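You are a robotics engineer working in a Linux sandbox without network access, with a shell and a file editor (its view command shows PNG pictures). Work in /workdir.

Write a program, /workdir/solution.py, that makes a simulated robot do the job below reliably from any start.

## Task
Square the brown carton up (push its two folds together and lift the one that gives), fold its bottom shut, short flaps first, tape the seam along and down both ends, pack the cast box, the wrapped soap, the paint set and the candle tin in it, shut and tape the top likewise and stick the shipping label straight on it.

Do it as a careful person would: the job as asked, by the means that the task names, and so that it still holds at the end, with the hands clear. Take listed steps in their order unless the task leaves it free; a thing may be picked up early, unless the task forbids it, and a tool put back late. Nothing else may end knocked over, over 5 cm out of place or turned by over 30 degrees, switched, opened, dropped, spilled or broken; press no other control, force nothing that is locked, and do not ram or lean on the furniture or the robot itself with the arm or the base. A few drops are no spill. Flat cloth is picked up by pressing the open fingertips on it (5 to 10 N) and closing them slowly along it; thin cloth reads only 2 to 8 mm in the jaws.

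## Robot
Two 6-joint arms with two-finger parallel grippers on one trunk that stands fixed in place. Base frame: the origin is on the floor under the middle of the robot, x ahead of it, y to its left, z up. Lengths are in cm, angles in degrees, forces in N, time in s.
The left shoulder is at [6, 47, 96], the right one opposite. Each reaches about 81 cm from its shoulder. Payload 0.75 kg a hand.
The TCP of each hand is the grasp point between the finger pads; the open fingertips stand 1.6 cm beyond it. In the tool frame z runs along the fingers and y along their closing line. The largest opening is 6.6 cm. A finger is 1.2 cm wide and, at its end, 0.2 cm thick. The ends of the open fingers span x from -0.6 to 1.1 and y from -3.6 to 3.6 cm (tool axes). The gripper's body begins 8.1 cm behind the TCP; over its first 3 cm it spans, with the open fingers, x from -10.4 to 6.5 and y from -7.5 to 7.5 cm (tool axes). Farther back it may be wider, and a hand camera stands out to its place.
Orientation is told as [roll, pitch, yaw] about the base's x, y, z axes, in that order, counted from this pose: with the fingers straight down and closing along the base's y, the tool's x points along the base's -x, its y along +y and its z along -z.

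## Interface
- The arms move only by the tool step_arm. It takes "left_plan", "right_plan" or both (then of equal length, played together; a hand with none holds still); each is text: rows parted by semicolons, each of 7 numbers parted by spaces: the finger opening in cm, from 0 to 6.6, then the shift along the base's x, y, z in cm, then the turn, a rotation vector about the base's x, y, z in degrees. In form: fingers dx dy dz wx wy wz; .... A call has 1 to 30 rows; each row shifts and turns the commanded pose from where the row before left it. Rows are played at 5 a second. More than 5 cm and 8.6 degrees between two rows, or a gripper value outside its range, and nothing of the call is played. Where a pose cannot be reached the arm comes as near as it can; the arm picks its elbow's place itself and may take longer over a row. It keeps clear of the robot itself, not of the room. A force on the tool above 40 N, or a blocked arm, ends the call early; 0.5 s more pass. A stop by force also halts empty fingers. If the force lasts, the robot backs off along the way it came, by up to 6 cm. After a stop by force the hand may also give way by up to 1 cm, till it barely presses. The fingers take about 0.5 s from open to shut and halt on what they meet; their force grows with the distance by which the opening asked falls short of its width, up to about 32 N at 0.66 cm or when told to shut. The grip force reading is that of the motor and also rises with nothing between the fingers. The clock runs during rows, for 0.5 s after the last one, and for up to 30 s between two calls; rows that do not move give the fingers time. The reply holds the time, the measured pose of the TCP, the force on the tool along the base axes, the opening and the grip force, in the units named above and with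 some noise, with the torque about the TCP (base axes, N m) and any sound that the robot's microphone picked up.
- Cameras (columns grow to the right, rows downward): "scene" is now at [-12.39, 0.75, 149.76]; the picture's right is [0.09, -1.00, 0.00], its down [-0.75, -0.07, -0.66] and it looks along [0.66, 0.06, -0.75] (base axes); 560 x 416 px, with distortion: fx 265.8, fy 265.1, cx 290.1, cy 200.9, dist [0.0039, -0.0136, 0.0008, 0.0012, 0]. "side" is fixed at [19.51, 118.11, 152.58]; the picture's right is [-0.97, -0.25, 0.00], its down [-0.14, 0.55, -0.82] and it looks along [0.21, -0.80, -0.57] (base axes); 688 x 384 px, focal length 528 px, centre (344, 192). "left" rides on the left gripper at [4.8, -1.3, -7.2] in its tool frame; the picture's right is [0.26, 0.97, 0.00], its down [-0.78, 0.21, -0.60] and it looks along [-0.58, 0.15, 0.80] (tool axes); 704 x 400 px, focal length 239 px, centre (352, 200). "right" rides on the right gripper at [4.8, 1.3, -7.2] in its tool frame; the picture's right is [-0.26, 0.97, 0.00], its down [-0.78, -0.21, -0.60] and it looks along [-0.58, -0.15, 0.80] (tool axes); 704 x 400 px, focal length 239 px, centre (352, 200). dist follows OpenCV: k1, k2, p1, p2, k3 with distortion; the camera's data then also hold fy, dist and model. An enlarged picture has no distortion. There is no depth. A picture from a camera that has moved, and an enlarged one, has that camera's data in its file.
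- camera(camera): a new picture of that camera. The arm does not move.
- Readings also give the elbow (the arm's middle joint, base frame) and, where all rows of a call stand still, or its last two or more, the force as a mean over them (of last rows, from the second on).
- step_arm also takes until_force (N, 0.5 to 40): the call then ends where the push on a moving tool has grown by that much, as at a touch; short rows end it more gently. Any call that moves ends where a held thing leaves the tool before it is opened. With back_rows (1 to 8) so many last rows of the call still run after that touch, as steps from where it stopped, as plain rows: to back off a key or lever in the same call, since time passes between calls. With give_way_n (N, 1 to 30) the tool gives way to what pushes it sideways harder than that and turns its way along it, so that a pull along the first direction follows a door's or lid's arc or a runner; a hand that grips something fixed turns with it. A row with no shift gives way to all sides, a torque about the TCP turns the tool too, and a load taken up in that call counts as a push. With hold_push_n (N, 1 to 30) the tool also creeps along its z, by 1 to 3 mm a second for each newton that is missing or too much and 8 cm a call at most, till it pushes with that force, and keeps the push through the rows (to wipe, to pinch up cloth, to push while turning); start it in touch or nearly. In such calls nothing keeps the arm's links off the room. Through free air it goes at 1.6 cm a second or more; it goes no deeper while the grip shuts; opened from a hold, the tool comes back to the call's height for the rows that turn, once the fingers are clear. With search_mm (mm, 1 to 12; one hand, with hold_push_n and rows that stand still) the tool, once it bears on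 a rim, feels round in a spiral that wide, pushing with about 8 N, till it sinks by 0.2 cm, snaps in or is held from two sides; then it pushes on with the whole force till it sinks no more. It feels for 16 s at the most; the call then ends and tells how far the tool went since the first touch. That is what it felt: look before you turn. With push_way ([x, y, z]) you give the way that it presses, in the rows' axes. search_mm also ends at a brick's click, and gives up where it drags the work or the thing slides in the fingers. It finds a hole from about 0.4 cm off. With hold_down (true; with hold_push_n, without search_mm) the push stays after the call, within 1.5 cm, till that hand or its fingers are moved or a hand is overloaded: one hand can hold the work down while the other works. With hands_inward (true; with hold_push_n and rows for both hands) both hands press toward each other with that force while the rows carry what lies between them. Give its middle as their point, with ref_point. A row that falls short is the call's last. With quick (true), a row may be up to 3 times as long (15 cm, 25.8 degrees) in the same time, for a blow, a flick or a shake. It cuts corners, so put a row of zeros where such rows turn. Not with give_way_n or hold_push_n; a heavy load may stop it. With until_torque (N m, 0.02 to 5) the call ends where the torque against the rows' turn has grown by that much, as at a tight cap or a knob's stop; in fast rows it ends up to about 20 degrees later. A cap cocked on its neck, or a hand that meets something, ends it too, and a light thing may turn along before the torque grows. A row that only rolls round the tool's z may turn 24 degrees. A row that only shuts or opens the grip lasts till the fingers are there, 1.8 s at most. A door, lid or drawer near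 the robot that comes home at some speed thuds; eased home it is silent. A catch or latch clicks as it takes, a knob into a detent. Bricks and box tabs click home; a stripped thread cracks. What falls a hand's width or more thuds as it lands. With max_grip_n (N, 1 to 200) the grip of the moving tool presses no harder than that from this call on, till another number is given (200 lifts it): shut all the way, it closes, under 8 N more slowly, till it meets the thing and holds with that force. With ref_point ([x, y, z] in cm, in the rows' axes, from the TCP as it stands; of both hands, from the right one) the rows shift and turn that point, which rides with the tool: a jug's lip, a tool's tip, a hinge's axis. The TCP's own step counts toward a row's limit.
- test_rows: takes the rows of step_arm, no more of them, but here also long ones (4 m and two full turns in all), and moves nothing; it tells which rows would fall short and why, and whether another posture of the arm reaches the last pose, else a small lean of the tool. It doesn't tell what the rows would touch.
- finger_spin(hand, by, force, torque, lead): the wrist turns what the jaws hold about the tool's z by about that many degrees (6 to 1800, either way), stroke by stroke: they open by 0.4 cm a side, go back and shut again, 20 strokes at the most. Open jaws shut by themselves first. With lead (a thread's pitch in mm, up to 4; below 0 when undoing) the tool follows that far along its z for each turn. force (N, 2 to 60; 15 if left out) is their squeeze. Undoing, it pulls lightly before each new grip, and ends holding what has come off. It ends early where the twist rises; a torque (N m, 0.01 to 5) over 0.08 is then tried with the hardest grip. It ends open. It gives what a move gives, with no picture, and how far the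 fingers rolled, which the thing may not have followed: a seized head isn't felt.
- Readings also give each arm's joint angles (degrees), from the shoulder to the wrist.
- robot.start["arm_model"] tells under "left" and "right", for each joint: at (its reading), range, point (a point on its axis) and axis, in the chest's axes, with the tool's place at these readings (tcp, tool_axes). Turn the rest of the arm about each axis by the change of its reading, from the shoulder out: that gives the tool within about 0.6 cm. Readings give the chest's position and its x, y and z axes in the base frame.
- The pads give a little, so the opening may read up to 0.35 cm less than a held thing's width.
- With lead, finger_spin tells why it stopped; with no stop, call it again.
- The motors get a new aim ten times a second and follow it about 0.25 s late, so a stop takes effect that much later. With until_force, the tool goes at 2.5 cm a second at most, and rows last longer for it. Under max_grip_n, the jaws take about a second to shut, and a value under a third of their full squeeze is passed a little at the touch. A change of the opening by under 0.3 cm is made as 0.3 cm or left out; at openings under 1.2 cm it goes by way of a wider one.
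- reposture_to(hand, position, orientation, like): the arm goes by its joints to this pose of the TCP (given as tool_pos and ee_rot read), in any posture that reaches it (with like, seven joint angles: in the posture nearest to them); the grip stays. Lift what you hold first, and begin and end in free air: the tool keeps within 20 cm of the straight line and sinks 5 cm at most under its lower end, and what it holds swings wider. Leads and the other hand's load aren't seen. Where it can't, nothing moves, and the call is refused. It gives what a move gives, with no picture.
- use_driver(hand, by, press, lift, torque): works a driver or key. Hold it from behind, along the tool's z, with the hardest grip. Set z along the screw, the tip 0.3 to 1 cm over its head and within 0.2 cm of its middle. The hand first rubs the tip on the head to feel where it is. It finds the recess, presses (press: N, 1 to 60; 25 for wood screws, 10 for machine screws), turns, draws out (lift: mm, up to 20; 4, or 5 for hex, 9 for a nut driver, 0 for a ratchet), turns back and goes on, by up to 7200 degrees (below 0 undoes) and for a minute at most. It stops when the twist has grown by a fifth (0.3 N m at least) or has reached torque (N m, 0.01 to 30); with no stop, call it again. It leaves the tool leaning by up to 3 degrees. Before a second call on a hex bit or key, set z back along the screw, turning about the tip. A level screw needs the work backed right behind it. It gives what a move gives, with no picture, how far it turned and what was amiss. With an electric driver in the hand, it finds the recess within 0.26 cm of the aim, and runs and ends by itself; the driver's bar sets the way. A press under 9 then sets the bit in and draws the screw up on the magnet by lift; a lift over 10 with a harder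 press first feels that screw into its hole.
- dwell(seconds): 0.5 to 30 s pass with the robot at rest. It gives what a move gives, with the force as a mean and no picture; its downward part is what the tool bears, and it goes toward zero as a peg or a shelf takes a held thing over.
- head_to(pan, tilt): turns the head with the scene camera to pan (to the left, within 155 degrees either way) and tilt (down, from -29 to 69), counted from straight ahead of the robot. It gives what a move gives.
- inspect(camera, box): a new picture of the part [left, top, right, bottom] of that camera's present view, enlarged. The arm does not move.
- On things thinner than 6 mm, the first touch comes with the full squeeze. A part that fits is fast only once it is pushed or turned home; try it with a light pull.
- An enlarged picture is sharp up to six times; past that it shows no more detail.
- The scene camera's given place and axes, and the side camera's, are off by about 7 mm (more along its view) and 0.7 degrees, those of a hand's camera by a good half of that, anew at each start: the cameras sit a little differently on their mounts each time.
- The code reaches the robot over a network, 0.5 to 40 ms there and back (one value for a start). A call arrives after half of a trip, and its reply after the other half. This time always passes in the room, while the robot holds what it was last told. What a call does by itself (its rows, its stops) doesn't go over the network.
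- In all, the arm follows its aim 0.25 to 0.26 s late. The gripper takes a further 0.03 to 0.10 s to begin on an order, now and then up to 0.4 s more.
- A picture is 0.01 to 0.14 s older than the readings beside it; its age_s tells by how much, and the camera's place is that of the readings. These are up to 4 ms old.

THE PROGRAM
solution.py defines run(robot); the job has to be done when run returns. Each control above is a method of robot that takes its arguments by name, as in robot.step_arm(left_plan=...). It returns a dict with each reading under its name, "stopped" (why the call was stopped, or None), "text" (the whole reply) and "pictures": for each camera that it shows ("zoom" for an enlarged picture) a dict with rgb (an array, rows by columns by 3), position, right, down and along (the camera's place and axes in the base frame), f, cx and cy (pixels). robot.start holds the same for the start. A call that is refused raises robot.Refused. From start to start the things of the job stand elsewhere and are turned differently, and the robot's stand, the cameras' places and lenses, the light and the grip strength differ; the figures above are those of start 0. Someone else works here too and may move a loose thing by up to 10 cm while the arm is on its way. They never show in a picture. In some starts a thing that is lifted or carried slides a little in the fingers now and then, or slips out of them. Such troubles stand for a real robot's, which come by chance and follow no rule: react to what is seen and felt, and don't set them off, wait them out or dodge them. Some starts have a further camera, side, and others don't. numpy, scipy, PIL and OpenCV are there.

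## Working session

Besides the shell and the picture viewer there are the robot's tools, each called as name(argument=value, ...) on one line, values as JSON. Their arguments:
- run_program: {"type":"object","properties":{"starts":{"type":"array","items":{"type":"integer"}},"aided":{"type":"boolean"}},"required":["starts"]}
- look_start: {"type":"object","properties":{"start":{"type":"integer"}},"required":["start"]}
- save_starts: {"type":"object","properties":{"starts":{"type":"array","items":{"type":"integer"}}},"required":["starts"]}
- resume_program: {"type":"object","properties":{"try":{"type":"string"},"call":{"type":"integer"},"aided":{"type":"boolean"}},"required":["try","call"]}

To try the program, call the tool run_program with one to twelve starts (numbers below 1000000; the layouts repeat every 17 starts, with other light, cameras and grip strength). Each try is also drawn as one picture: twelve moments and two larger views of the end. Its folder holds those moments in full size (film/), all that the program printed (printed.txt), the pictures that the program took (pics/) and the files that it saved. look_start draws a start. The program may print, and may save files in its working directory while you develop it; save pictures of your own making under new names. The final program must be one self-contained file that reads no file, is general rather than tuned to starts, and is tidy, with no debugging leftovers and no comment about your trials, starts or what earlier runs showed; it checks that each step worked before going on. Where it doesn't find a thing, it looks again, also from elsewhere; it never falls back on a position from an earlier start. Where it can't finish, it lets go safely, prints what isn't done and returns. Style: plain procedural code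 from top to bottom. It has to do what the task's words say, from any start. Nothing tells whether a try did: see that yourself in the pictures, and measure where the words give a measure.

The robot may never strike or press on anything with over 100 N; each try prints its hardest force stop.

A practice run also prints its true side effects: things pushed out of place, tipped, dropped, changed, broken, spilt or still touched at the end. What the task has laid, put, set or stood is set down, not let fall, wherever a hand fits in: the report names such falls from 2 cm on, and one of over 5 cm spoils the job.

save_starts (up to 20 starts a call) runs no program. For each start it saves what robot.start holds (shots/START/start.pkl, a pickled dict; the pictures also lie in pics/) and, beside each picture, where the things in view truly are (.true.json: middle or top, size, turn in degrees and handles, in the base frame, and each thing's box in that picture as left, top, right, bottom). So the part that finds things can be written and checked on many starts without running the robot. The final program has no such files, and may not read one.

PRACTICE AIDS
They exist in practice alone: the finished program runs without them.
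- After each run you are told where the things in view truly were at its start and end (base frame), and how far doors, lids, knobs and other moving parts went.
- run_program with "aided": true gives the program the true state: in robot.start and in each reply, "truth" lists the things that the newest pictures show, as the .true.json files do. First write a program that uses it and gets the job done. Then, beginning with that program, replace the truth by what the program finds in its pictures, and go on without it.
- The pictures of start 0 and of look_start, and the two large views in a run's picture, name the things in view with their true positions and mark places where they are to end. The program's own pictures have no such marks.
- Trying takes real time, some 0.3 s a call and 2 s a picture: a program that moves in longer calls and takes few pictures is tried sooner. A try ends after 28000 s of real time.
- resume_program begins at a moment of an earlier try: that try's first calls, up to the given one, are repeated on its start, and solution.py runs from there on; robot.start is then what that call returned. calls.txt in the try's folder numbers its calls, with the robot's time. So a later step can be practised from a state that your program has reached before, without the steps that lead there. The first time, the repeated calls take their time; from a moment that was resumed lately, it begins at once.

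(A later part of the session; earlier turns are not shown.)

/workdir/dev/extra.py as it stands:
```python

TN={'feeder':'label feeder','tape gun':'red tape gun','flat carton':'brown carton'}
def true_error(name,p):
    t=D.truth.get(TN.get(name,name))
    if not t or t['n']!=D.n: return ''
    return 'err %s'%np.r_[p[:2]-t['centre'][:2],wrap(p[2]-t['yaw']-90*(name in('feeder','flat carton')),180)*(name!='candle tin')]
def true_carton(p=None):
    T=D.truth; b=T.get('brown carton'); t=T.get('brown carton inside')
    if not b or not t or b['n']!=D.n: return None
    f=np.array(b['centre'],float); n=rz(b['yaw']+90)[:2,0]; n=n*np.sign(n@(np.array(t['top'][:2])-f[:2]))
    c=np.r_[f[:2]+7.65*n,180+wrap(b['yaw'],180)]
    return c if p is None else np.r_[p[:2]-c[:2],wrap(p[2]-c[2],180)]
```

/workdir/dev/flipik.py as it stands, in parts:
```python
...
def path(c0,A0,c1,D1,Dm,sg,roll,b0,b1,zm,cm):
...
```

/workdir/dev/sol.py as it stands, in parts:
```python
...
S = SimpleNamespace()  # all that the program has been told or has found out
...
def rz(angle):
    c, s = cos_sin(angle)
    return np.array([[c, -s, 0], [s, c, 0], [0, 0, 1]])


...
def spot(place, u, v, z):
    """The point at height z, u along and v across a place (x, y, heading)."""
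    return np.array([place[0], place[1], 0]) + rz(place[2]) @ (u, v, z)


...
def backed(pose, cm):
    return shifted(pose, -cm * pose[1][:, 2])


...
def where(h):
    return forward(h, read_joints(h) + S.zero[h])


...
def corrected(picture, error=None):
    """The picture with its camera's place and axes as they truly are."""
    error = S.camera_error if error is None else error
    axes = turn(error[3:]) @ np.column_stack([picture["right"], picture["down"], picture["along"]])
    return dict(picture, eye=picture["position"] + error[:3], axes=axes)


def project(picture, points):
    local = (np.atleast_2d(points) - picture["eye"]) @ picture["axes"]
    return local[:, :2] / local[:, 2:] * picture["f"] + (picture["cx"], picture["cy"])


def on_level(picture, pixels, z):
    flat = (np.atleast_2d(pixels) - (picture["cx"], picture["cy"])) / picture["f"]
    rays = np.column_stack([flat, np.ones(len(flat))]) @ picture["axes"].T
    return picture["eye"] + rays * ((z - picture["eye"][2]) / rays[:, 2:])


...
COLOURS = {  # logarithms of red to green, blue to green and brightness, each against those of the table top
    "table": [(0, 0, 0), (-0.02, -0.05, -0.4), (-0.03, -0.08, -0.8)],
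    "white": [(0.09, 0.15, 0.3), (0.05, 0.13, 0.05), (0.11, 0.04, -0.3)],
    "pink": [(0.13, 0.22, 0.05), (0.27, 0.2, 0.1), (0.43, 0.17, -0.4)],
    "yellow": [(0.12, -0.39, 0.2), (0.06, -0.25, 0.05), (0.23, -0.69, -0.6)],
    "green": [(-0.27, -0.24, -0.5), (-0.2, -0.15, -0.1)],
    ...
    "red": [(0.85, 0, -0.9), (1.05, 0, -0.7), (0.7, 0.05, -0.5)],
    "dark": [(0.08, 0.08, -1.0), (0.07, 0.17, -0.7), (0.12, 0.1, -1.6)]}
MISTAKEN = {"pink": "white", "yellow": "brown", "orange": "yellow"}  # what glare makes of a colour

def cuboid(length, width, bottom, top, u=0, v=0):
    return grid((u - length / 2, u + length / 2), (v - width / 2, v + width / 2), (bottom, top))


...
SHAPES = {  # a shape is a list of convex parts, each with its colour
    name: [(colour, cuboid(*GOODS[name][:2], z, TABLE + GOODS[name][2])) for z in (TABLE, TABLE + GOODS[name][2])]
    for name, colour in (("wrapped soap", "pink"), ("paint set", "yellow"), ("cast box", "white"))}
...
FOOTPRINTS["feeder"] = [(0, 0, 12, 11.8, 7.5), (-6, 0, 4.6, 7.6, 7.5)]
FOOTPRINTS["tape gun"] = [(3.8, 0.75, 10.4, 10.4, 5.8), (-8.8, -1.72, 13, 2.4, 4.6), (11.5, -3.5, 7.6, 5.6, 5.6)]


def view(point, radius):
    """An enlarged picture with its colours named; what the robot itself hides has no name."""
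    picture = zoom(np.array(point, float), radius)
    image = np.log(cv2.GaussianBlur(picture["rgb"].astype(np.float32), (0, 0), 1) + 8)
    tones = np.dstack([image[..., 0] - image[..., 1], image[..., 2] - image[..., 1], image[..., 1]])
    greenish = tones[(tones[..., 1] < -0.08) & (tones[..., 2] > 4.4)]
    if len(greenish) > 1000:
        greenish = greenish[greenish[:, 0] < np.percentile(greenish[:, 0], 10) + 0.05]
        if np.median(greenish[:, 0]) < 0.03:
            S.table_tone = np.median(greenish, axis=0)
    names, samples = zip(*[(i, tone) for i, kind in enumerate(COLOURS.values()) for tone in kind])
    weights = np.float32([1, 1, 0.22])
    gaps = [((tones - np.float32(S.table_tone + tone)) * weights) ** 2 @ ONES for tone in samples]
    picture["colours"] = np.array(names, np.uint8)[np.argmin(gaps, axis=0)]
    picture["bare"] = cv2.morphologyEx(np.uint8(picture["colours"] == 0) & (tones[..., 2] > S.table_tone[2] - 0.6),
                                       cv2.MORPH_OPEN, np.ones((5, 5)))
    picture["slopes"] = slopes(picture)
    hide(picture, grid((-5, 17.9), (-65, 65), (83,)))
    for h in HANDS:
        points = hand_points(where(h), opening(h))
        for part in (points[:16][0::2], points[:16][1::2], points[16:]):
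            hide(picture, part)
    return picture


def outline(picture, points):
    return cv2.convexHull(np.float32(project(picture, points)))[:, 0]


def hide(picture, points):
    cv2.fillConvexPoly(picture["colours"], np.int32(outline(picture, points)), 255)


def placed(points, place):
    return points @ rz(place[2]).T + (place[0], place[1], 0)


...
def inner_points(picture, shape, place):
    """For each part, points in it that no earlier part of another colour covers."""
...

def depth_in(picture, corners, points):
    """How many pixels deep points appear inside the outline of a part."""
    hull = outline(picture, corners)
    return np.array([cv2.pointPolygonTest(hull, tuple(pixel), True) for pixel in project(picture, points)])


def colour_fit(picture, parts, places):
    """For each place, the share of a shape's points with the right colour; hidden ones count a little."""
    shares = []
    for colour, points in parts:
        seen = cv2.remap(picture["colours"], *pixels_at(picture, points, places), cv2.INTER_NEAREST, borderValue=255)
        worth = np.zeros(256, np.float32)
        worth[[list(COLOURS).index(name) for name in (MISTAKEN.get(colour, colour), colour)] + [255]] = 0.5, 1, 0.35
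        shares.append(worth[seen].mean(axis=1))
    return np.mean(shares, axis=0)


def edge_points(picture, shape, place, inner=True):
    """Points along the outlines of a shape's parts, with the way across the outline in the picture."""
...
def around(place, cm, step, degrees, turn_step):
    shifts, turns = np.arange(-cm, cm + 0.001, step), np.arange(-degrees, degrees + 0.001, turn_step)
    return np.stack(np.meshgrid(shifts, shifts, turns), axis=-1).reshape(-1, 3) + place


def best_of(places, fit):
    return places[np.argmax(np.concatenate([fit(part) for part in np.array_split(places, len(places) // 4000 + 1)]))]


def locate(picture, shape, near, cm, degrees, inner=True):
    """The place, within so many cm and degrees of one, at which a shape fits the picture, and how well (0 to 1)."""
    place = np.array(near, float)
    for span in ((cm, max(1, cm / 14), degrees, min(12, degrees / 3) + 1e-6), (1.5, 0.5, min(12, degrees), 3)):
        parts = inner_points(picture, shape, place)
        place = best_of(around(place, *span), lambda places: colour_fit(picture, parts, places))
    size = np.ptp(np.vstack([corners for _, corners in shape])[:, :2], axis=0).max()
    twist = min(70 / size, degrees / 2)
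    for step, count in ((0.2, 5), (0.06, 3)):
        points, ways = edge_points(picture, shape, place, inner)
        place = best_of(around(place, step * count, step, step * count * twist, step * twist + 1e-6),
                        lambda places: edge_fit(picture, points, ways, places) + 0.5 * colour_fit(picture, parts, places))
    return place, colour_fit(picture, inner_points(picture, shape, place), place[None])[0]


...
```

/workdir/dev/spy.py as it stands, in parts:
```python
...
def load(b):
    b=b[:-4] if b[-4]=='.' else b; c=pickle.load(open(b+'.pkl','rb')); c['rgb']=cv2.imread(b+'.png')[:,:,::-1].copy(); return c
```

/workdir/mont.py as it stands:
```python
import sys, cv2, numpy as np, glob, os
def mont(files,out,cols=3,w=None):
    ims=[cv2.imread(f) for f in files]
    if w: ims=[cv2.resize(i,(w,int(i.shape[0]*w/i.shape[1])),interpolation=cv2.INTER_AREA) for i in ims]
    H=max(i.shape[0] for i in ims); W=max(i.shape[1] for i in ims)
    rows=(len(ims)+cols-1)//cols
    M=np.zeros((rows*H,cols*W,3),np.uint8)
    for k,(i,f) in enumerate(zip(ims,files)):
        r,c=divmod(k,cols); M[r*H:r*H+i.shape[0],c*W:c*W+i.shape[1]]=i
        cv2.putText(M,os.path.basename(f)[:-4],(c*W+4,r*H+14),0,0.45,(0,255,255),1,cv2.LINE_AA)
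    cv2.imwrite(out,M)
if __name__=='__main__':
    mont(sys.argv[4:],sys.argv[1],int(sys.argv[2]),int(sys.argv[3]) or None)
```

```bash
cd /workdir && cat runs/012_start11/solution.py; echo ------; cat runs/013_start11/solution.py; echo; cat runs/012_start11/log.txt | cut -c1-200 | head -60; cat dev/lib.py
```

```text
import sys; sys.path.insert(0,'/workdir/dev')
from lib import *
def run(robot):
    init(robot)
    try: main()
    finally: save()
def main():
    c,a,Rc=frame0(); W=lambda x,y,z: c+Rc@[x,y,z]
    RL=lean(a-90,39); RR=lean(a+90,47); X=0.6
    go(left=at(W(X,13,12),RL),right=at(W(X,-28,12),RR))
    go(left=at(W(X,13,2),RL),right=at(W(X,-28,2),RR)); st('a')
    C=W(0,-3,6)
    for h in H:
        touch(h,[0,0,-4],14); st('dn',[h])
    cam('scene')
    zl=tip('left')[2]-74; zr=tip('right')[2]-74
    go(left=at(W(X,10.4,zl-0.4),RL),right=at(W(X,-25.1,zr-0.3),RR),cm=0.3); st('in'); carton()
    def arc(t,r): return at(W(X,-11.3-r*np.cos(np.radians(t)),zr-0.3+r*np.sin(np.radians(t))),RR)
    t0=0
    for T in (20,70,85,90,95,100,105,115):
        go(right=[arc(t,13.7) for t in range(t0+5,T+1,5)],cm=0.7); st('arc%d'%T,H if T>85 else ['right']); carton(); t0=T
        if T in (90,115): look('',C); cam('scene')
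------
import sys; sys.path.insert(0,'/workdir/dev')
from lib import *
def run(robot):
    init(robot,('012_start11',20))
    try: main()
    finally: save()
def main():
    RR=g.cmd['right'][1]; X=38.0; C=[36,8,80]
    def arc(t,r): return at([X,-5.7-r*np.cos(np.radians(t)),74.2+r*np.sin(np.radians(t))],RR)
    go(right=arc(115,13.3),cm=0.3); st('p'); carton()
    go(left=[(g.cmd['left'][0]+[0,3,1],None),(g.cmd['left'][0]+[0,10,7],None),(g.cmd['left'][0]+[0,15,20],None)],cm=1); st('loff',['right']); carton()
    for T in (125,135,145,155):
        go(right=[arc(t,13.5) for t in (T-5,T)],cm=0.7); st('arc%d'%T,['right']); carton()
    look('',C); cam('scene')
    for T in (145,135,125,115,105,95,85):
        go(right=[arc(t,15.2) for t in (T+5,T)],cm=0.7); st('arc%d'%T,['right']); carton()
    by('right',[0,-6,2],cm=0.7); carton(); call('dwell',seconds=10); carton()
    look('',C); cam('scene')

  2 a        l tip [36.1 19.6 76.1] err [-0.3  0.3  0.1] F [-5.  1.  3.] w 6.61
  2 a        r tip [ 39.  -21.7  77.3] err [-0.2 -0.1  1.3] F [1. 0. 2.] w 6.61
   ! 3 stopped in row 9 (left hand): the force on the tool changed by as much as was asked; the comman 
  3 dn       l tip [36.2 19.6 74.4] err [0. 0. 0.] F [-2.  2.  4.] w 6.58
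   ! 4 stopped in row 13 (right hand): the force on the tool changed by as much as was asked; the comm 
  4 dn       r tip [ 38.8 -21.7  74.5] err [0. 0. 0.] F [-3. -1.  6.] w 6.58
  6 in       l tip [36.6 17.3 74.3] err [0.  0.6 0.3] F [-7. 15. 14.] w 6.61
  6 in       r tip [ 39.4 -19.3  74.4] err [ 0.3 -0.6  0.2] F [-2. -9.  3.] w 6.58
  6          lbf=0 rbf=-0 ftf=0 ktf=0 ltf=0 rtf=-0 kw=178 lw=2 rw=2 | body ([36.8, 6.5, 74.2], -86.0, 0)
  7 arc20    r tip [ 39.5 -19.3  77.3] err [ 0.5 -1.5 -1.6] F [  3. -13.  -4.] w 6.58
  7          lbf=0 rbf=-0 ftf=0 ktf=0 ltf=0 rtf=-0 kw=178 lw=2 rw=2 | body ([36.8, 6.5, 75.1], -86.0, 5)
  8 arc70    r tip [ 39.5 -10.1  88. ] err [ 1.  -0.5  0.9] F [-2. -8.  9.] w 6.54
  8          lbf=0 rbf=-0 ftf=0 ktf=0 ltf=0 rtf=-0 kw=109 lw=71 rw=71 | body ([36.8, 6.0, 74.2], -87.0, 0)
  9 arc85    r tip [39.  -6.4 88.8] err [ 0.8 -0.3  0.9] F [-2. -6.  8.] w 6.58
  9          lbf=0 rbf=-0 ftf=0 ktf=0 ltf=0 rtf=-0 kw=93 lw=87 rw=87 | body ([36.7, 5.7, 74.2], -87.0, 0)
 10 arc90    l tip [36.7 17.1 74.4] err [0.2 0.3 0.4] F [-2.  6.  6.] w 6.58
 10 arc90    r tip [38.8 -5.1 88.8] err [ 0.7 -0.2  0.9] F [-4. -6.  7.] w 6.58
 10          lbf=0 rbf=-0 ftf=0 ktf=0 ltf=0 rtf=-0 kw=88 lw=92 rw=92 | body ([36.7, 5.6, 74.2], -88.0, 0)
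 12          lbf=0 rbf=-0 ftf=0 ktf=0 ltf=0 rtf=-0 kw=88 lw=92 rw=92 | body ([36.7, 5.6, 74.2], -88.0, 0)
 14 arc95    l tip [36.7 17.  74.4] err [0.2 0.3 0.4] F [-2.  5.  5.] w 6.58
 14 arc95    r tip [38.7 -3.8 88.7] err [ 0.7 -0.1  0.8] F [-4. -5.  6.] w 6.58
 14          lbf=0 rbf=-0 ftf=0 ktf=0 ltf=0 rtf=-0 kw=82 lw=98 rw=98 | body ([36.7, 5.4, 74.2], -88.0, 0)
 15 arc100   l tip [36.7 16.9 74.4] err [0.1 0.2 0.4] F [-2.  4.  5.] w 6.61
 15 arc100   r tip [38.5 -2.7 88.5] err [ 0.6 -0.2  0.8] F [-3. -4.  6.] w 6.58
 15          lbf=0 rbf=-0 ftf=0 ktf=0 ltf=0 rtf=-0 kw=77 lw=103 rw=103 | body ([36.7, 5.3, 74.2], -89.0, 0)
 16 arc105   l tip [36.8 17.  74.4] err [0.2 0.2 0.4] F [-3.  7.  7.] w 6.61
 16 arc105   r tip [38.4 -1.7 88.2] err [ 0.6 -0.3  0.7] F [-7. -9.  8.] w 6.61
 16          lbf=0 rbf=-0 ftf=0 ktf=0 ltf=0 rtf=-0 kw=73 lw=107 rw=107 | body ([36.6, 5.2, 74.2], -89.0, 0)
 17 arc115   l tip [37.2 17.4 74.5] err [0.7 0.7 0.4] F [-2. 14.  8.] w 6.61
 17 arc115   r tip [38.5  0.4 87.3] err [ 0.8 -0.5  0.6] F [ -6. -12.   9.] w 6.61
 17          lbf=0 rbf=-0 ftf=0 ktf=0 ltf=0 rtf=-0 kw=64 lw=116 rw=116 | body ([36.7, 5.2, 74.2], -89.0, 0)
 19          lbf=0 rbf=-0 ftf=0 ktf=0 ltf=0 rtf=-0 kw=64 lw=116 rw=116 | body ([36.7, 5.2, 74.2], -89.0, 0)
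import numpy as np, pickle, cv2, os, json, time
from kin import *
np.set_printoptions(precision=2,suppress=True,linewidth=170)
H=('left','right')
class G: pass
g=G()
def log(*a):
    with open('log.txt','a') as f: print(*a,file=f)
def init(robot,state=None):
    g.robot=robot; g.r=robot.start; g.n=0; g.hist=[]; g.truth={}
    g.cmd={h:pose(h) for h in H}; g.w={h:6.6 if g.r[h+'_width']>6.4 else 0. for h in H}
    if state:
        run,n=state; S=pickle.load(open(f'/workdir/runs/{run}/hist.pkl','rb'))
        e=[e for e in S if e['n']<=n][-1]; g.cmd=e['cmd']; g.w=e['w']; g.n=n; g.hist=[e for e in S if e['n']<=n]
    note(g.r)
def note(r):
    for t in r.get('truth',[]): g.truth[t['name']]=dict(t,t=r.get('clock',g.r['clock']))
def call(name,**kw):
    r=getattr(g.robot,name)(**kw)
    if name!='test_rows': g.n+=1
    note(r)
    if 'left_tool_pos' in r: g.r=r
    g.hist.append(dict(n=g.n,name=name,kw=kw,r={k:v for k,v in r.items() if k!='pictures'},cmd=dict(g.cmd),w=dict(g.w)))
    return r
def save():
    pickle.dump(g.hist,open('hist.pkl','wb'))
def pose(h): return np.array(g.r[h+'_tool_pos'],float),rpy(g.r[h+'_ee_rot'])
def force(h): return np.array(g.r[h+'_force'],float)
def interp(a,b,t): return a[0]+(b[0]-a[0])*t, rv(vr(b[1]@a[1].T)*t)@a[1]
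def nsteps(a,b,cm,deg): return max(1,int(np.ceil(max(np.linalg.norm(b[0]-a[0])/cm,np.linalg.norm(vr(b[1]@a[1].T))/deg)-1e-6)))
def play(paths,widths=None,**kw):
    """paths: hand -> list of absolute (p,R), one per row"""
    n=max(len(v) for v in paths.values())
    for h in paths: paths[h]=list(paths[h])+[paths[h][-1]]*(n-len(paths[h]))
    for h,w in (widths or {}).items(): g.w[h]=w
    k=int(np.ceil(n/30)); m=int(np.ceil(n/k))
    for i in range(0,n,m):
        plans={}
        for h,path in paths.items():
            rows=[];p,R=g.cmd[h]
            for p2,R2 in path[i:i+m]:
                d=np.round(p2-p,3); w=np.round(vr(R2@R.T),3); p=p+d; R=rv(w)@R
                rows.append(' '.join('%.3f'%v for v in (g.w[h],*d,*w)))
            plans[h+'_plan']='; '.join(rows); g.cmd[h]=(p,R)
        r=call('step_arm',**plans,**kw)
        extra=[l for l in r['text'].split('\n') if not l.startswith(('left_','right_','clock','chest','head','left joints','right joints','stops so far','stopped in'))]
        if r['stopped'] or extra: log('   !',g.n,(r['stopped'] or '')[:95],extra or '')
        if r['stopped']:
            for h in paths: g.cmd[h]=aim(h)
            g.hist[-1]['cmd']=dict(g.cmd)
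            return r
    return r
KP=None
def aim(h):
    if KP is None: return pose(h)
    q=q6(g.r,h); tau=jac(h,q).T@np.r_[g.r[h+'_force'],g.r[h+'_torque']]
    p,R=pose(h); d=jac(h,q)@(-tau/KP)
    return p+d[:3]*100, rv(np.degrees(d[3:]))@R
def go(left=None,right=None,cm=3.,deg=7.,widths=None,**kw):
    """straight lines through waypoints (p,R); R None keeps it"""
    W={h:([v] if isinstance(v,tuple) else list(v)) for h,v in (('left',left),('right',right)) if v is not None}
    n=max(len(v) for v in W.values()); paths={h:[] for h in W}; cur={h:g.cmd[h] for h in W}
    for i in range(n):
        nxt={}
        for h in W:
            p,R=W[h][min(i,len(W[h])-1)]
            nxt[h]=(cur[h][0] if p is None else np.array(p,float),cur[h][1] if R is None else R)
        k=max(nsteps(cur[h],nxt[h],cm,deg) for h in W)
        for h in W: paths[h]+=[interp(cur[h],nxt[h],(j+1)/k) for j in range(k)]
        cur=nxt
    return play(paths,widths,**kw)
def by(h,d,**kw): return go(**{h:(g.cmd[h][0]+np.array(d,float),None)},**kw)
def grip(h,w,rows=1,**kw): return play({h:[g.cmd[h]]*rows},{h:w},**kw)
def repose(h,p,R,flip=False):
    q=ik(h,p,R,flip)
    r=call('reposture_to',hand=h,position=[float(v) for v in p],orientation=[float(v) for v in to_rpy(R)],like=[float(v) for v in np.insert(q,2,0)])
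    g.cmd[h]=(np.array(p,float),R); g.hist[-1]['cmd']=dict(g.cmd)
    if r['stopped']: log('   !',r['stopped'])
    return r
def st(tag,hs=H,full=False):
    for h in hs:
        p,R=pose(h)
        log(f"{g.n:3d} {tag:8s} {h[0]} tip",(p+R@TIP).round(1),'err',(p-g.cmd[h][0]).round(1),'F',force(h).round(0),'w',g.r[h+'_width'],*(['rerr',vr(R@g.cmd[h][1].T).round(1),'T',np.array(g.r[h+'_torque']),'q',q6(g.r,h).round(0)] if full else []))
def proj(c,P):
    d=np.atleast_2d(P)-c['position']; z=d@c['along']; x=d@c['right']/z; y=d@c['down']/z
    if 'dist' in c:
        k1,k2,p1,p2,k3=c['dist']; r2=x*x+y*y; k=1+k1*r2+k2*r2**2+k3*r2**3
        x,y=x*k+2*p1*x*y+p2*(r2+2*x*x),y*k+p1*(r2+2*y*y)+2*p2*x*y
    return np.column_stack([c['cx']+c['f']*x,c['cy']+c.get('fy',c['f'])*y])
def keep(c,name):
    os.makedirs('my',exist_ok=True); b=f'my/{g.n:03d}_{name}'
    cv2.imwrite(b+'.png',c['rgb'][:,:,::-1]); pickle.dump(dict({k:v for k,v in c.items() if k!='rgb'},r={k:v for k,v in g.r.items() if k!='pictures'},truth=dict(g.truth)),open(b+'.pkl','wb'))
def cam(name,tag=''):
    c=call('camera',camera=name)['pictures'][name]; g.__dict__['c_'+name]=c; keep(c,name+tag); return c
def zoom(name,P,rad,tag=''):
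    c=g.__dict__.get('c_'+name) if name in('scene','side') else None
    if c is None: c=g.robot.start['pictures'].get(name) if name in('scene','side') else None
    if c is None: c=cam(name)
    g.__dict__['c_'+name]=c
    u,v=proj(c,np.array(P,float))[0]; Hh,Ww=c['rgb'].shape[:2]
    b=min(c['f']*rad/((np.array(P)-c['position'])@c['along']),Hh/2-1); a=b*Ww/Hh
    u=np.clip(u,a,Ww-a); v=np.clip(v,b,Hh-b)
    z=call('inspect',camera=name,box=[int(u-a),int(v-b),int(u+a),int(v+b)])['pictures']['zoom']; keep(z,name+'Z'+tag); return z
def carton(tag=''):
    T=g.truth; now=g.r['clock']; s=[]
    for n,t in T.items():
        if n.startswith('brown carton ') and 'now' in t and t['t']>=now-0.6:
            s.append(''.join(w[0] if w!='back' else 'k' for w in n.split()[2:])+'=%.0f'%t['now'])
    b=T.get('brown carton')
    log(f'{g.n:3d} {tag:8s}',' '.join(sorted(s,key=lambda x:(x[1],x[0]))),'| body',(b['centre'],b['yaw'],b['tilt']) if b and b['t']>=now-0.6 else None)
TIP=np.array([0.25,0,1.6])
def at(P,R,off=TIP): return (np.array(P,float)-R@off,R)
def tip(h,off=TIP): p,R=pose(h); return p+R@off
def ctip(h,off=TIP): p,R=g.cmd[h]; return p+R@off
def lean(az,el,roll=0):
    """fingers point to azimuth az, el degrees below level; hand camera underneath at roll 0"""
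    return rz(az)@ry(el-90)@R0@rz(roll)
def look(tag,P=None,rad=22):
    if P is not None: zoom('scene',P,rad,tag); zoom('side',P,rad,tag)
    else: cam('scene',tag); cam('side',tag)
    carton(tag)
def touch(h,d,n=4,cm=0.3,**kw):
    r=by(h,d,cm=cm,until_force=n,**kw); return bool(r['stopped'])
def settle(hs,n=1):
    for _ in range(n):
        tg={h:g.cmd[h] for h in hs}
        play({h:[(2*tg[h][0]-pose(h)[0],tg[h][1])] for h in hs})
def frame0():
    t=g.truth['brown carton inside']; a=t['yaw']+90; Rc=rz(a); c=np.array(t['top'],float)+Rc@[4.2,0,0]; c[2]=74
    return c,a,Rc
def loadpic(b):
    if b.endswith('.png'): b=b[:-4]
    c=pickle.load(open(b+'.pkl','rb')) if os.path.exists(b+'.pkl') else {k:(np.array(v) if isinstance(v,list) else v) for k,v in json.load(open(b+'.json')).items()}
    c['rgb']=cv2.imread(b+'.png')[:,:,::-1].copy(); return c
def ray(c,uv):
    uv=np.atleast_2d(uv).astype(float); xy=(uv-[c['cx'],c['cy']])/[c['f'],c.get('fy',c['f'])]
    if 'dist' in c: xy=cv2.undistortPoints(xy[:,None],np.eye(3),np.array(c['dist'],float))[:,0]
    return xy[:,:1]*c['right']+xy[:,1:]*c['down']+c['along']
def onz(c,uv,z):
    d=ray(c,uv); return c['position']+d*((z-c['position'][2])/d[:,2])[:,None]
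def thing(n):
    t=g.truth.get(n); log(f'{g.n:3d}',n,t and (t['centre'],t['yaw'],t['tilt'],t.get('handles'),t['foot_top_z'],'age %.1f'%(g.r['clock']-t['t'])))
def fine(h,P,n=2):
    """bring the measured TCP to P"""
    for _ in range(n):
        e=np.array(P)-pose(h)[0]
        if np.abs(e).max()>0.15: by(h,e)
from scipy.optimize import least_squares
GH=np.array([-9.36,-1.66,0]); ROL=np.array([14.15,-5.05,0.1])
def gunpose(R_guess):
    t=g.truth['red tape gun']; c=np.array(t['centre'],float); hd=np.array(t['handles'][0],float)-c
    def f(w):
        R=rv(w)@R_guess; A=np.abs(R[2])@[15.35,6.25,2.9]
        return np.r_[(R@GH-hd)/0.06,(np.degrees(np.arccos(np.clip(R[2,2],-1,1)))-t['tilt'])/0.4,(A-(t['foot_top_z'][1]-t['foot_top_z'][0])/2)/0.15,w/30]
    return c,rv(least_squares(f,np.zeros(3)).x)@R_guess
def gun(tag,h='right',pic=True):
    if pic: cam('scene',tag)
    p,R=pose(h); c,Rg=gunpose(R@g.Rrel); g.Rrel=R.T@Rg; g.prel=R.T@(c-p)
    log(f'{g.n:3d} {tag:7s} roller',(c+Rg@ROL).round(1),'gx',Rg[:,0].round(2),'rel',vr(g.Rrel@R0).round(0),(g.Rrel.T@-g.prel).round(1),'err',(p-g.cmd[h][0]).round(1),'F',force(h).round(0),'T',np.array(g.r[h+'_torque']),'w',g.r[h+'_width'])
    return c,Rg
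def gunR(az,lean):
    """gun travelling toward azimuth az, handle leaning forward by lean"""
    return rz(az)@ry(lean)@np.column_stack([[0,0,-1],[-1,0,0],[0,1,0]])
def gunat(P,Rg):
    R=Rg@g.Rrel.T; return (np.array(P,float)-Rg@ROL-R@g.prel,R)

# ---- motion layer v2: backlash compensation, re-anchoring in free air
PLAY=np.array([0.2,0.82,0.5,0,0,0])
def init(robot,state=None):
    g.robot=robot; g.r=robot.start; g.n=0; g.hist=[]; g.truth={}
    g.cmd={h:pose(h) for h in H}; g.aim=dict(g.cmd); g.lag={h:np.zeros(6) for h in H}; g.w={h:6.6 if g.r[h+'_width']>6.4 else 0. for h in H}; g.keep={}
    if state:
        run,n=state; S=pickle.load(open(f'/workdir/runs/{run}/hist.pkl','rb'))
        g.hist=[e for e in S if e['n']<=n]; e=g.hist[-1]; g.cmd=dict(e['cmd']); g.w=dict(e['w']); g.n=n
        g.aim=dict(e.get('aim',e['cmd'])); g.lag=dict(e.get('lag',g.lag)); g.keep=dict(e.get('keep',{}))
        for e in g.hist: note(e['r'])
        for k,v in g.keep.items(): setattr(g,k,v)
    note(g.r)
def stamp(): g.hist[-1].update(cmd=dict(g.cmd),aim=dict(g.aim),lag=dict(g.lag),w=dict(g.w),keep={k:getattr(g,k) for k in ('Rrel','prel','K') if hasattr(g,k)})
_call=call
def call(name,**kw):
    if g.hist: stamp()
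    r=_call(name,**kw); stamp(); return r
def anchor(h):
    g.cmd[h]=pose(h); q=ik(h,*g.cmd[h]); g.aim[h]=g.cmd[h] if q is None else fk(h,q+g.lag[h])
def play(paths,widths=None,**kw):
    n=max(len(v) for v in paths.values())
    for h in paths: paths[h]=list(paths[h])+[paths[h][-1]]*(n-len(paths[h]))
    for h,w in (widths or {}).items(): g.w[h]=w
    k=int(np.ceil(n/30)); m=int(np.ceil(n/k))
    for i in range(0,n,m):
        plans={}; new={}
        for h,path in paths.items():
            rows=[];p,R=g.aim[h]; q0=ik(h,*g.cmd[h]); lag=g.lag[h]
            for P in path[i:i+m]:
                q=ik(h,*P)
                if q is None: log('   ?? no ik',h,P[0]); p2,R2=P
                else:
                    if q0 is not None: lag=np.clip(lag+np.clip(8*(q-q0),-PLAY,PLAY),-PLAY,PLAY)
                    p2,R2=fk(h,q+lag)
                q0=q
                d=np.round(p2-p,3); w=np.round(vr(R2@R.T),3); p=p+d; R=rv(w)@R
                rows.append(' '.join('%.3f'%v for v in (g.w[h],*d,*w)))
            plans[h+'_plan']='; '.join(rows); new[h]=(P,(p,R),lag)
        r=call('step_arm',**plans,**kw)
        for h in new: g.cmd[h],g.aim[h],g.lag[h]=new[h]
        extra=[l[:170] for l in r['text'].split('\n') if not l.startswith(('left_','right_','clock','chest','head','left joints','right joints','stops so far','stopped in'))]
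        if r['stopped'] or extra: log('   !',g.n,(r['stopped'] or '')[:80],extra or '')
        if r['stopped']:
            for h in paths: g.lag[h]=np.zeros(6); anchor(h)
            stamp(); return r
        stamp()
    return r
_go=go
def go(left=None,right=None,cm=3.,deg=6.,free=True,**kw):
    for h,v in (('left',left),('right',right)):
        if v is not None and (free is True or free==h): anchor(h)
    return _go(left,right,cm=cm,deg=deg,**kw)
def push(**kw): return go(free=False,**kw)
def by(h,d,**kw): return go(**{h:(g.cmd[h][0]+np.array(d,float),g.cmd[h][1])},free=False,**kw)
def cpose():
    """carton frame from truth: origin mid of tube, columns: long axis (to left wall), front->back, bottom->top"""
    T=g.truth; t=T['brown carton inside']; b=T['brown carton']
    return b['centre'],b['yaw'],b['tilt'],t['top']
def cframe():
    """upright or upside-down carton from truth: centre of the walls, azimuth of the left wall's outward normal"""
    T=g.truth; t=T['brown carton inside']; b=T['brown carton']; f=np.array(b['centre'],float); d=np.array(t['top'][:2])-f[:2]
    yaw=b['yaw']; n=np.array([np.cos(np.radians(yaw+90)),np.sin(np.radians(yaw+90))]); n*=np.sign(n@d)
    c=np.r_[f[:2]+7.65*n,f[2]]; log('   frame',c,yaw,b['tilt']); return c,yaw
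def repose(h,p,R,flip=False):
    q=ik(h,p,R,flip)
    r=call('reposture_to',hand=h,position=[float(v) for v in p],orientation=[float(v) for v in to_rpy(R)],like=[float(v) for v in np.insert(q,2,0)])
    g.lag[h]=np.zeros(6); anchor(h); stamp()
    if r['stopped']: log('   !',r['stopped'])
    return r
def swing(h,P,step=6,flip=False,**kw):
    anchor(h); q0=q6(g.r,h); q1=ik(h,*P,flip); n=int(np.ceil(np.abs(q1-q0).max()/step*1.5))
    W=[fk(h,q0+(q1-q0)*t) for t in np.linspace(0,1,n+1)[1:]]
    return go(**{h:W},cm=3.5,deg=6.5,**kw)
```

```bash
cd /workdir && python3 mont.py v/a.png 3 560 runs/065_start136/my/031*.png runs/065_start136/my/044*.png runs/065_start146/my/031*.png runs/065_start141/my/031*.png runs/065_start139/my/031*.png runs/065_start136/my/075*.png
```

```text
(no output)
```

View /workdir/v/a.png

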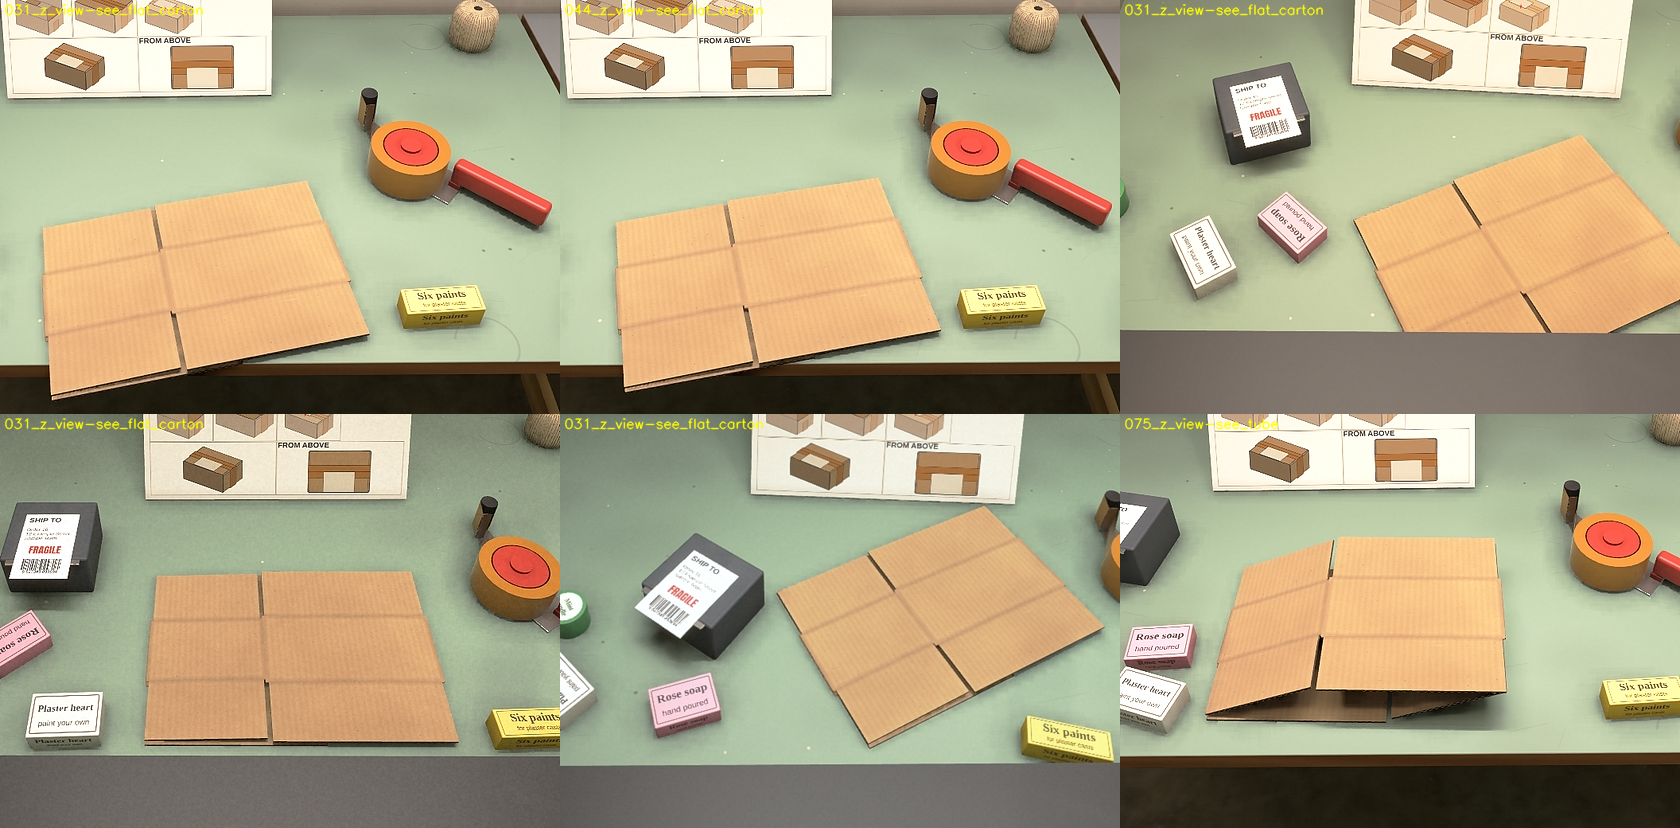

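```bash
cd /workdir && cut -c1-170 runs/013_start11/log.txt; python3 - <<'E'
import pickle
for s,n in (('141',41),('136',69)):
    H=pickle.load(open(f'runs/065_start{s}/hist.pkl','rb'))
    e=[e for e in H if e['n']==n][0]; print(e['r']['text'][:900]); print(len(e['kw']['right_plan'].split(';')))
E
ls runs | tr '\n' ' '; python3 mont.py v/a.png 2 700 runs/012_start11/my/01[89]* 2>/dev/null; ls runs/012_start11/my runs/013_start11/my
```

```text
 21 p        l tip [37.2 17.3 74.5] err [0.7 0.6 0.4] F [-1. 10.  8.] w 6.61
 21 p        r tip [38.5  0.4 87.2] err [0.4 0.5 0.9] F [1. 1. 8.] w 6.61
 21          lbf=0 rbf=-0 ftf=0 ktf=0 ltf=0 rtf=-0 kw=64 lw=116 rw=116 | body ([36.7, 5.2, 74.2], -89.0, 0)
 22 loff     r tip [38.4  0.1 86.5] err [0.4 0.2 0.3] F [ 1. -0.  3.] w 6.61
 22          fbf=0 kbf=0 rbf=-0 ftf=0 ktf=0 rtf=-0 kw=64 lw=116 rw=116 | body ([36.7, 5.2, 74.2], -88.0, 0)
 23 arc125   r tip [38.3  1.7 85.2] err [ 0.3 -0.3 -0.1] F [-4. -6.  2.] w 6.61
 23          fbf=0 kbf=0 rbf=-0 ftf=0 ktf=0 rtf=-0 kw=55 lw=125 rw=125 | body ([36.7, 5.3, 74.2], -88.0, 0)
 24 arc135   r tip [38.3  3.5 83.6] err [ 0.3 -0.3 -0.1] F [-6. -6.  3.] w 6.61
 24          fbf=0 kbf=0 rbf=-0 ftf=0 ktf=0 rtf=-0 kw=46 lw=134 rw=134 | body ([36.7, 5.3, 74.2], -88.0, 0)
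 25 arc145   r tip [38.8  5.4 83.5] err [ 0.8 -0.   1.5] F [ -6. -10.  14.] w 6.61
 25          fbf=0 kbf=0 rbf=-0 ftf=0 ktf=0 rtf=0 kw=45 lw=135 rw=135 | body ([37.2, 7.1, 74.2], -88.0, 0)
 26 arc155   r tip [39.2  6.9 83.5] err [1.2 0.3 3.6] F [ -6. -15.  24.] w 6.61
 26          fbf=0 kbf=-0 rbf=-0 ftf=0 ktf=0 rtf=0 kw=45 lw=135 rw=135 | body ([37.6, 8.7, 74.2], -88.0, 0)
 29          fbf=0 kbf=-0 rbf=-0 ftf=0 ktf=0 rtf=0 kw=45 lw=135 rw=135 | body ([37.6, 8.7, 74.2], -88.0, 0)
 31 arc145   r tip [39.1  7.  83.2] err [1.1 0.2 0.2] F [8. 5. 7.] w 6.58
 31          fbf=0 kbf=-0 rbf=-0 ftf=0 ktf=0 rtf=0 kw=45 lw=135 rw=135 | body ([37.7, 9.0, 74.2], -88.0, 0)
 32 arc135   r tip [38.2  4.9 82.6] err [ 0.2 -0.1 -2.3] F [ 6.  7. -2.] w 6.61
 32          fbf=0 kbf=-0 rbf=0 ftf=0 ktf=0 rtf=0 kw=50 lw=130 rw=130 | body ([37.7, 9.1, 74.2], -88.0, 0)
 33 arc125   r tip [38.2  2.9 84.3] err [ 0.2 -0.1 -2.3] F [ 6.  7. -3.] w 6.61
 33          fbf=0 kbf=-0 rbf=0 ftf=0 ktf=0 rtf=0 kw=65 lw=115 rw=115 | body ([37.6, 9.4, 74.2], -89.0, 0)
 34 arc115   r tip [38.3  0.7 85.9] err [ 0.3  0.  -2. ] F [ 6.  7. -2.] w 6.61
 34          kbf=-0 rbf=0 ftf=0 ktf=0 ltf=-0 rtf=0 kw=77 lw=103 rw=103 | body ([37.6, 9.4, 74.2], -89.0, 0)
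 35 arc105   r tip [38.4 -1.8 86.9] err [ 0.4  0.  -1.9] F [ 6.  6. -2.] w 6.61
 35          kbf=-0 lbf=1 rbf=0 ktf=0 ltf=-0 rtf=0 kw=88 lw=92 rw=92 | body ([37.6, 9.4, 74.2], -89.0, 0)
 36 arc95    r tip [38.4 -4.3 87.6] err [ 0.4  0.1 -1.7] F [ 6.  6. -3.] w 6.61
 36          kbf=-0 lbf=1 rbf=0 ktf=0 ltf=-0 rtf=0 kw=90 lw=90 rw=90 | body ([37.6, 9.4, 74.2], -89.0, 0)
 37 arc85    r tip [38.3 -6.9 87.8] err [ 0.3  0.1 -1.6] F [ 6.  5. -3.] w 6.61
 37          kbf=-0 lbf=1 rbf=0 ktf=0 ltf=-0 rtf=0 kw=90 lw=90 rw=90 | body ([37.6, 9.4, 74.2], -89.0, 0)
 38          kbf=-0 lbf=1 rbf=0 ktf=0 ltf=-0 rtf=0 kw=90 lw=90 rw=90 | body ([37.6, 9.4, 74.2], -89.0, 0)
 39          kbf=-0 lbf=1 rbf=0 ktf=0 ltf=-0 rtf=0 kw=90 lw=90 rw=90 | body ([37.6, 9.4, 74.2], -89.0, 0)
 41          kbf=-0 lbf=1 rbf=0 ktf=0 ltf=-0 rtf=0 kw=90 lw=90 rw=90 | body ([37.6, 9.4, 74.2], -89.0, 0)
clock: 58.7
left_tool_pos: [35.29, 11.54, 75.71]
left_ee_rot: [-1.7, -22.0, -91.5]
left_force: [-0.9, -3.2, 2.0]
left_torque: [-0.11, -0.15, 0.09]
left_width: 0.0
left_gripper_force: 21.1
left_joint angles: [43.0, 34.6, 0.0, 105.7, 35.5, 31.0, -78.3]
left_elbow: [22.1, 32.01, 117.3]
right_tool_pos: [34.76, -27.88, 75.99]
right_ee_rot: [-0.8, -44.2, 91.3]
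right_force: [1.3, 1.0, -0.6]
right_torque: [-0.14, -0.02, -0.12]
right_width: 6.6
right_gripper_force: 0.1
right_joint angles: [10.2, 30.2, 0.0, 132.3, 81.7, 43.9, -155.6]
right_elbow: [25.88, -43.39, 118.92]
left joints allow a turn about the tool's z of: [90.0, -250.0]
right joints allow a turn about the tool's z of: [330.0, -20.0]
chest position: [-0.0, 0.0, 95.99]
chest axes: [[1.0, 0.0, 0.0001], [0.0, 1.0, 0.0001], [-0.0001, -0.0001, 1.0]]
head pan, tilt: [0.0, 42.0]
stops so far: 1, the hardest at 40 N
stopped in row 7 (right hand
9
clock: 145.6
left_tool_pos: [45.99, 14.59, 74.97]
left_ee_rot: [-0.1, -49.4, -89.8]
left_force: [-2.4, 6.6, 7.0]
left_torque: [0.04, 0.08, 0.02]
left_width: 0.0
left_gripper_force: 25.9
left_joint angles: [23.4, 46.7, 0.0, 97.3, 78.7, 45.2, -130.5]
left_elbow: [29.81, 36.71, 112.19]
right_tool_pos: [48.27, -7.97, 89.31]
right_ee_rot: [-3.7, -41.6, 99.1]
right_force: [4.6, 3.2, 1.1]
right_torque: [-0.01, -0.03, -0.06]
right_width: 6.61
right_gripper_force: 0.0
right_joint angles: [30.9, 36.9, 0.0, 77.1, 46.6, 54.3, -91.1]
right_elbow: [25.49, -35.31, 116.4]
left joints allow a turn about the tool's z of: [40.0, -300.0]
right joints allow a turn about the tool's z of: [260.0, -80.0]
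chest position: [-0.02, 0.02, 95.99]
chest axes: [[1.0, 0.0001, 0.0002], [-0.0001, 1.0, -0.0001], [-0.0002, 0.0001, 1.0]]
head pan, tilt: [0.1, 42.0]
stops so far: 1, the hardest at 40 N
stopped in row 18 (righ
18
002_start5 003_start5 004_start5 005_start5 006_start5 007_start5 008_start5 009_start5 010_start5 011_start5 012_start11 013_start11 014_start5 015_start5 016_start5 017_start11 018_start11 019_start11 020_start11 021_start11 022_start11 023_start11 024_start11 025_start11 026_start11 027_start11 028_start11 029_start11 030_start11 031_start11 032_start11 033_start11 034_start11 035_start11 036_start11 037_start11 038_start11 039_start11 040_start11 041_start11 042_start11 043_start11 044_start11 045_start11 046_start11 047_start11 048_start11 049_start11 050_start11 051_start11 052_start11 053_start11 054_start11 055_start11 056_start11 057_start11 058_start11 059_start11 061_start104 061_start3 062_start104 062_start11 062_start13 062_start5 063_start104 063_start11 063_start114 063_start13 063_start3 064_start119 064_start120 064_start121 064_start123 064_start124 064_start125 064_start126 064_start127 064_start128 064_start129 064_start133 064_start134 065_start136 065_start139 065_start141 065_start146 runs/012_start11/my:
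005_scene.pkl
005_scene.png
011_sceneZ.pkl
011_sceneZ.png
012_sideZ.pkl
012_sideZ.png
013_scene.pkl
013_scene.png
018_sceneZ.pkl
018_sceneZ.png
019_sideZ.pkl
019_sideZ.png
020_scene.pkl
020_scene.png

runs/013_start11/my:
027_sceneZ.pkl
027_sceneZ.png
028_side.pkl
028_side.png
029_sideZ.pkl
029_sideZ.png
030_scene.pkl
030_scene.png
040_sceneZ.pkl
040_sceneZ.png
041_sideZ.pkl
041_sideZ.png
042_scene.pkl
042_scene.png
```

```bash
cd /workdir && python3 - <<'E'
import re
p='dev/src/40_see.py'; s=open(p).read()
s=s.replace('''"dark": [(0.08, 0.08, -1.0), (0.07, 0.17, -0.7), (0.12, 0.1, -1.6)]}''','''"dark": [(0.08, 0.08, -1.0), (0.07, 0.17, -0.7), (0.12, 0.1, -1.6), (0.22, -0.15, -2.0)]}''')
s=s.replace('''        for part in (points[:16][0::2], points[:16][1::2], points[16:]):
            hide(picture, part)
''','''        forearm = np.vstack([backed(where(h), 21)[0] + CUBE, S.reply[h + "_elbow"] + CUBE])
        for part in (points[:16][0::2], points[:16][1::2], points[16:], forearm):
            hide(picture, part)
''')
s=s.replace('''def view(point, radius):''','''CUBE = cuboid(6, 6, -3, 3)


def view(point, radius):''').replace('''(11.5, -3.5, 7.6, 5.6, 5.6)]


CUBE''','''(11.5, -3.5, 7.6, 5.6, 5.6)]
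CUBE''')
s=s.replace('''def depth_in(''','''def rim_points(picture, shape, place):
    """Points just inside and just outside a brown shape's outline."""
    points, ways = edge_points(picture, shape, place, inner=False)
    points, ways = placed(points[::3], place), ways[::3]
    pixels, scale = project(picture, points), picture["f"] / np.linalg.norm(points[0] - picture["eye"])
    rims = [np.vstack([on_level(picture, pixels + ways * scale * side * cm, points[:, 2:]) for cm in (0.5, 1.6)])
            for side in (-1, 1)]
    return [(colour, (rim - spot(place, 0, 0, 0)) @ rz(place[2])) for colour, rim in zip(("brown", None), rims)]


def depth_in(''')
s=s.replace('''        worth = np.zeros(256, np.float32)
        worth[[list(COLOURS).index(name) for name in (MISTAKEN.get(colour, colour), colour)] + [255]] = 0.5, 1, 0.35
        shares.append(worth[seen].mean(axis=1))
''','''        worth = np.full(256, 0.4, np.float32)
        worth[:len(COLOURS)] = [name != "brown" if colour is None else (name == colour) + 0.5 * (name == MISTAKEN.get(colour))
                                for name in COLOURS]
        shares.append(worth[seen].mean(axis=1))
''')
s=s.replace('''MISTAKEN = {"pink": "white", "yellow": "brown", "orange": "yellow"}''','''MISTAKEN = {"pink": "white", "yellow": "brown", "orange": "yellow", "brown": "orange"}''')
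s=s.replace('''def locate(picture, shape, near, cm, degrees, inner=True):''','''def locate(picture, shape, near, cm, degrees):''')
s=s.replace('''    place = np.array(near, float)
    for span in ((cm, max(1, cm / 14), degrees, min(12, degrees / 3) + 1e-6), (1.5, 0.5, min(12, degrees), 3)):
        parts = inner_points(picture, shape, place)
        place = best_of(around(place, *span), lambda places: colour_fit(picture, parts, places))
    size = np.ptp(np.vstack([corners for _, corners in shape])[:, :2], axis=0).max()
''','''    place, inner = np.array(near, float), shape[0][0] != "brown"
    size = np.ptp(np.vstack([corners for _, corners in shape])[:, :2], axis=0).max()
    samples, stride = (inner_points, 12) if inner else (rim_points, 5)
    for span in ((cm, max(1, cm / 14), degrees, min(stride, degrees / 2) + 1e-6), (1.5, 0.5, min(stride, degrees), stride / 4)):
        parts = samples(picture, shape, place)
        place = best_of(around(place, *span), lambda places: colour_fit(picture, parts, places))
''')
s=s.replace('''    return place, colour_fit(picture, inner_points(picture, shape, place), place[None])[0]''','''    return place, colour_fit(picture, samples(picture, shape, place), place[None])[0]''')
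open(p,'w').write(s)
E
./build >/dev/null; cat > dev/tv.py <<'E'
"""offline view(): feed a saved picture"""
import sys,glob,time,pickle; sys.path.insert(0,'/workdir/dev')
import sol; from sol import *; from spy import load
np.set_printoptions(precision=2,suppress=True,linewidth=190)
def offline(f):
    c=load(f); vars(S).update(c['S']); sol.zoom=lambda *a: corrected(c); return c
PAL=np.zeros((256,3),np.uint8); PAL[:9]=[(120,170,120),(255,255,255),(200,150,255),(0,255,255),(0,120,0),(40,90,160),(0,140,255),(0,0,255),(40,40,40)]; PAL[255]=(255,0,0)
def draw(pic,shape,place,name,colours=True):
    im=pic['rgb'][:,:,::-1].copy()
    if shape:
        for p in project(pic,placed(edge_points(pic,shape,place,shape[0][0]!='brown')[0],place)): cv2.circle(im,tuple(np.int32(p)),1,(255,0,255),-1)
    cv2.imwrite(name,np.hstack([im,PAL[pic['colours']]]) if colours else im)
E
cat > /tmp/t1.py <<'E'
import sys; sys.path.insert(0,'/workdir/dev')
from tv import *
i=0
for f in sorted(glob.glob('/workdir/runs/065*/my/*look_over*.png')+glob.glob('/workdir/runs/065*/my/*see_flat*.png')):
    c=offline(f); pic=view((0,0,0),1); t=c['truth']['brown carton']; t0=time.time()
    mid=np.mean(S.table_x) if hasattr(S,'table_x') else 45
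    p,fit=locate(pic,SHAPES['flat carton'],(mid-4,-3,10),20,42)
    print(f[14:45],p,'%.2f'%fit,np.r_[p[:2]-t['centre'][:2],p[2]-t['yaw']-90],'%.1f'%(time.time()-t0))
    if '031' in f: draw(pic,SHAPES['flat carton'],p,'/workdir/v/t%d.png'%i); i+=1
E
python3 /tmp/t1.py; python3 mont.py v/a.png 2 900 v/t[0-3].png
```

```text
065_start136/my/028_z_view-look [42.63 10.06 11.48] 0.94 [-0.27  0.06 -0.52] 0.1
065_start136/my/031_z_view-see_ [42.65 10.   11.48] 0.93 [-0.25 -0.   -0.52] 0.1
065_start136/my/044_z_view-see_ [43.44  8.57 10.87] 0.94 [-0.26  0.07 -0.13] 0.1
065_start136/my/050_z_view-see_ [41.45 16.03 12.23] 0.86 [-0.25 -0.07 -0.77] 0.1
065_start136/my/056_z_view-see_ [48.53 15.49 11.25] 0.97 [-0.27  0.09  0.25] 0.1
065_start136/my/062_z_view-see_ [43.82 12.27 11.75] 0.96 [-0.28  0.07 -0.25] 0.1
065_start139/my/028_z_view-look [ 38.95 -15.16  25.5 ] 0.99 [-0.55  0.14 -0.5 ] 0.0
065_start139/my/031_z_view-see_ [ 39.   -15.18  25.39] 0.99 [-0.5   0.12 -0.61] 0.1
065_start139/my/037_z_view-see_ [ 37.81 -12.98  24.1 ] 0.99 [-0.49  0.22  0.1 ] 0.1
065_start139/my/043_z_view-see_ [ 37.69 -12.74  22.39] 0.99 [-0.51  0.16 -0.61] 0.1
065_start139/my/049_z_view-see_ [ 37.87 -12.74  22.46] 0.99 [-0.43  0.06 -0.54] 0.1
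065_start139/my/055_z_view-see_ [ 38.07 -12.58  22.13] 0.99 [-0.43  0.12  0.13] 0.1
065_start141/my/028_z_view-look [36.06 -2.36 -0.1 ] 0.99 [ 0.56  0.14 -0.1 ] 0.1
065_start141/my/031_z_view-see_ [36.06 -2.3  -0.1 ] 1.00 [ 0.56  0.2  -0.1 ] 0.1
065_start141/my/037_z_view-see_ [35.84  0.36 -2.54] 0.97 [0.54 0.16 0.46] 0.1
065_start141/my/051_z_view-see_ [35.65 -4.69 -2.42] 0.96 [ 0.55  0.21 -0.42] 0.1
065_start141/my/057_z_view-see_ [36.64 -1.81 -3.52] 0.99 [ 0.54  0.19 -0.52] 0.1
065_start141/my/071_z_view-see_ [36.4  -6.12 -3.9 ] 0.98 [0.5  0.18 0.1 ] 0.1
065_start146/my/028_z_view-look [ 28.58 -16.79  21.3 ] 0.83 [-0.42 -0.29 -0.7 ] 0.1
065_start146/my/031_z_view-see_ [ 28.59 -16.79  21.47] 0.78 [-0.41 -0.29 -0.53] 0.1
065_start146/my/044_z_view-see_ [ 28.43 -21.87  18.87] 0.70 [-0.47 -0.17 -0.13] 0.1
065_start146/my/050_z_view-see_ [ 28.95 -21.39  18.88] 0.72 [-0.45 -0.19 -0.12] 0.1
065_start146/my/065_z_view-see_ [ 29.65 -20.26  13.73] 0.72 [-0.35 -0.26 -0.27] 0.1
065_start146/my/079_z_view-see_ [ 29.87 -21.77  12.89] 0.70 [-0.33 -0.17 -0.11] 0.1
```

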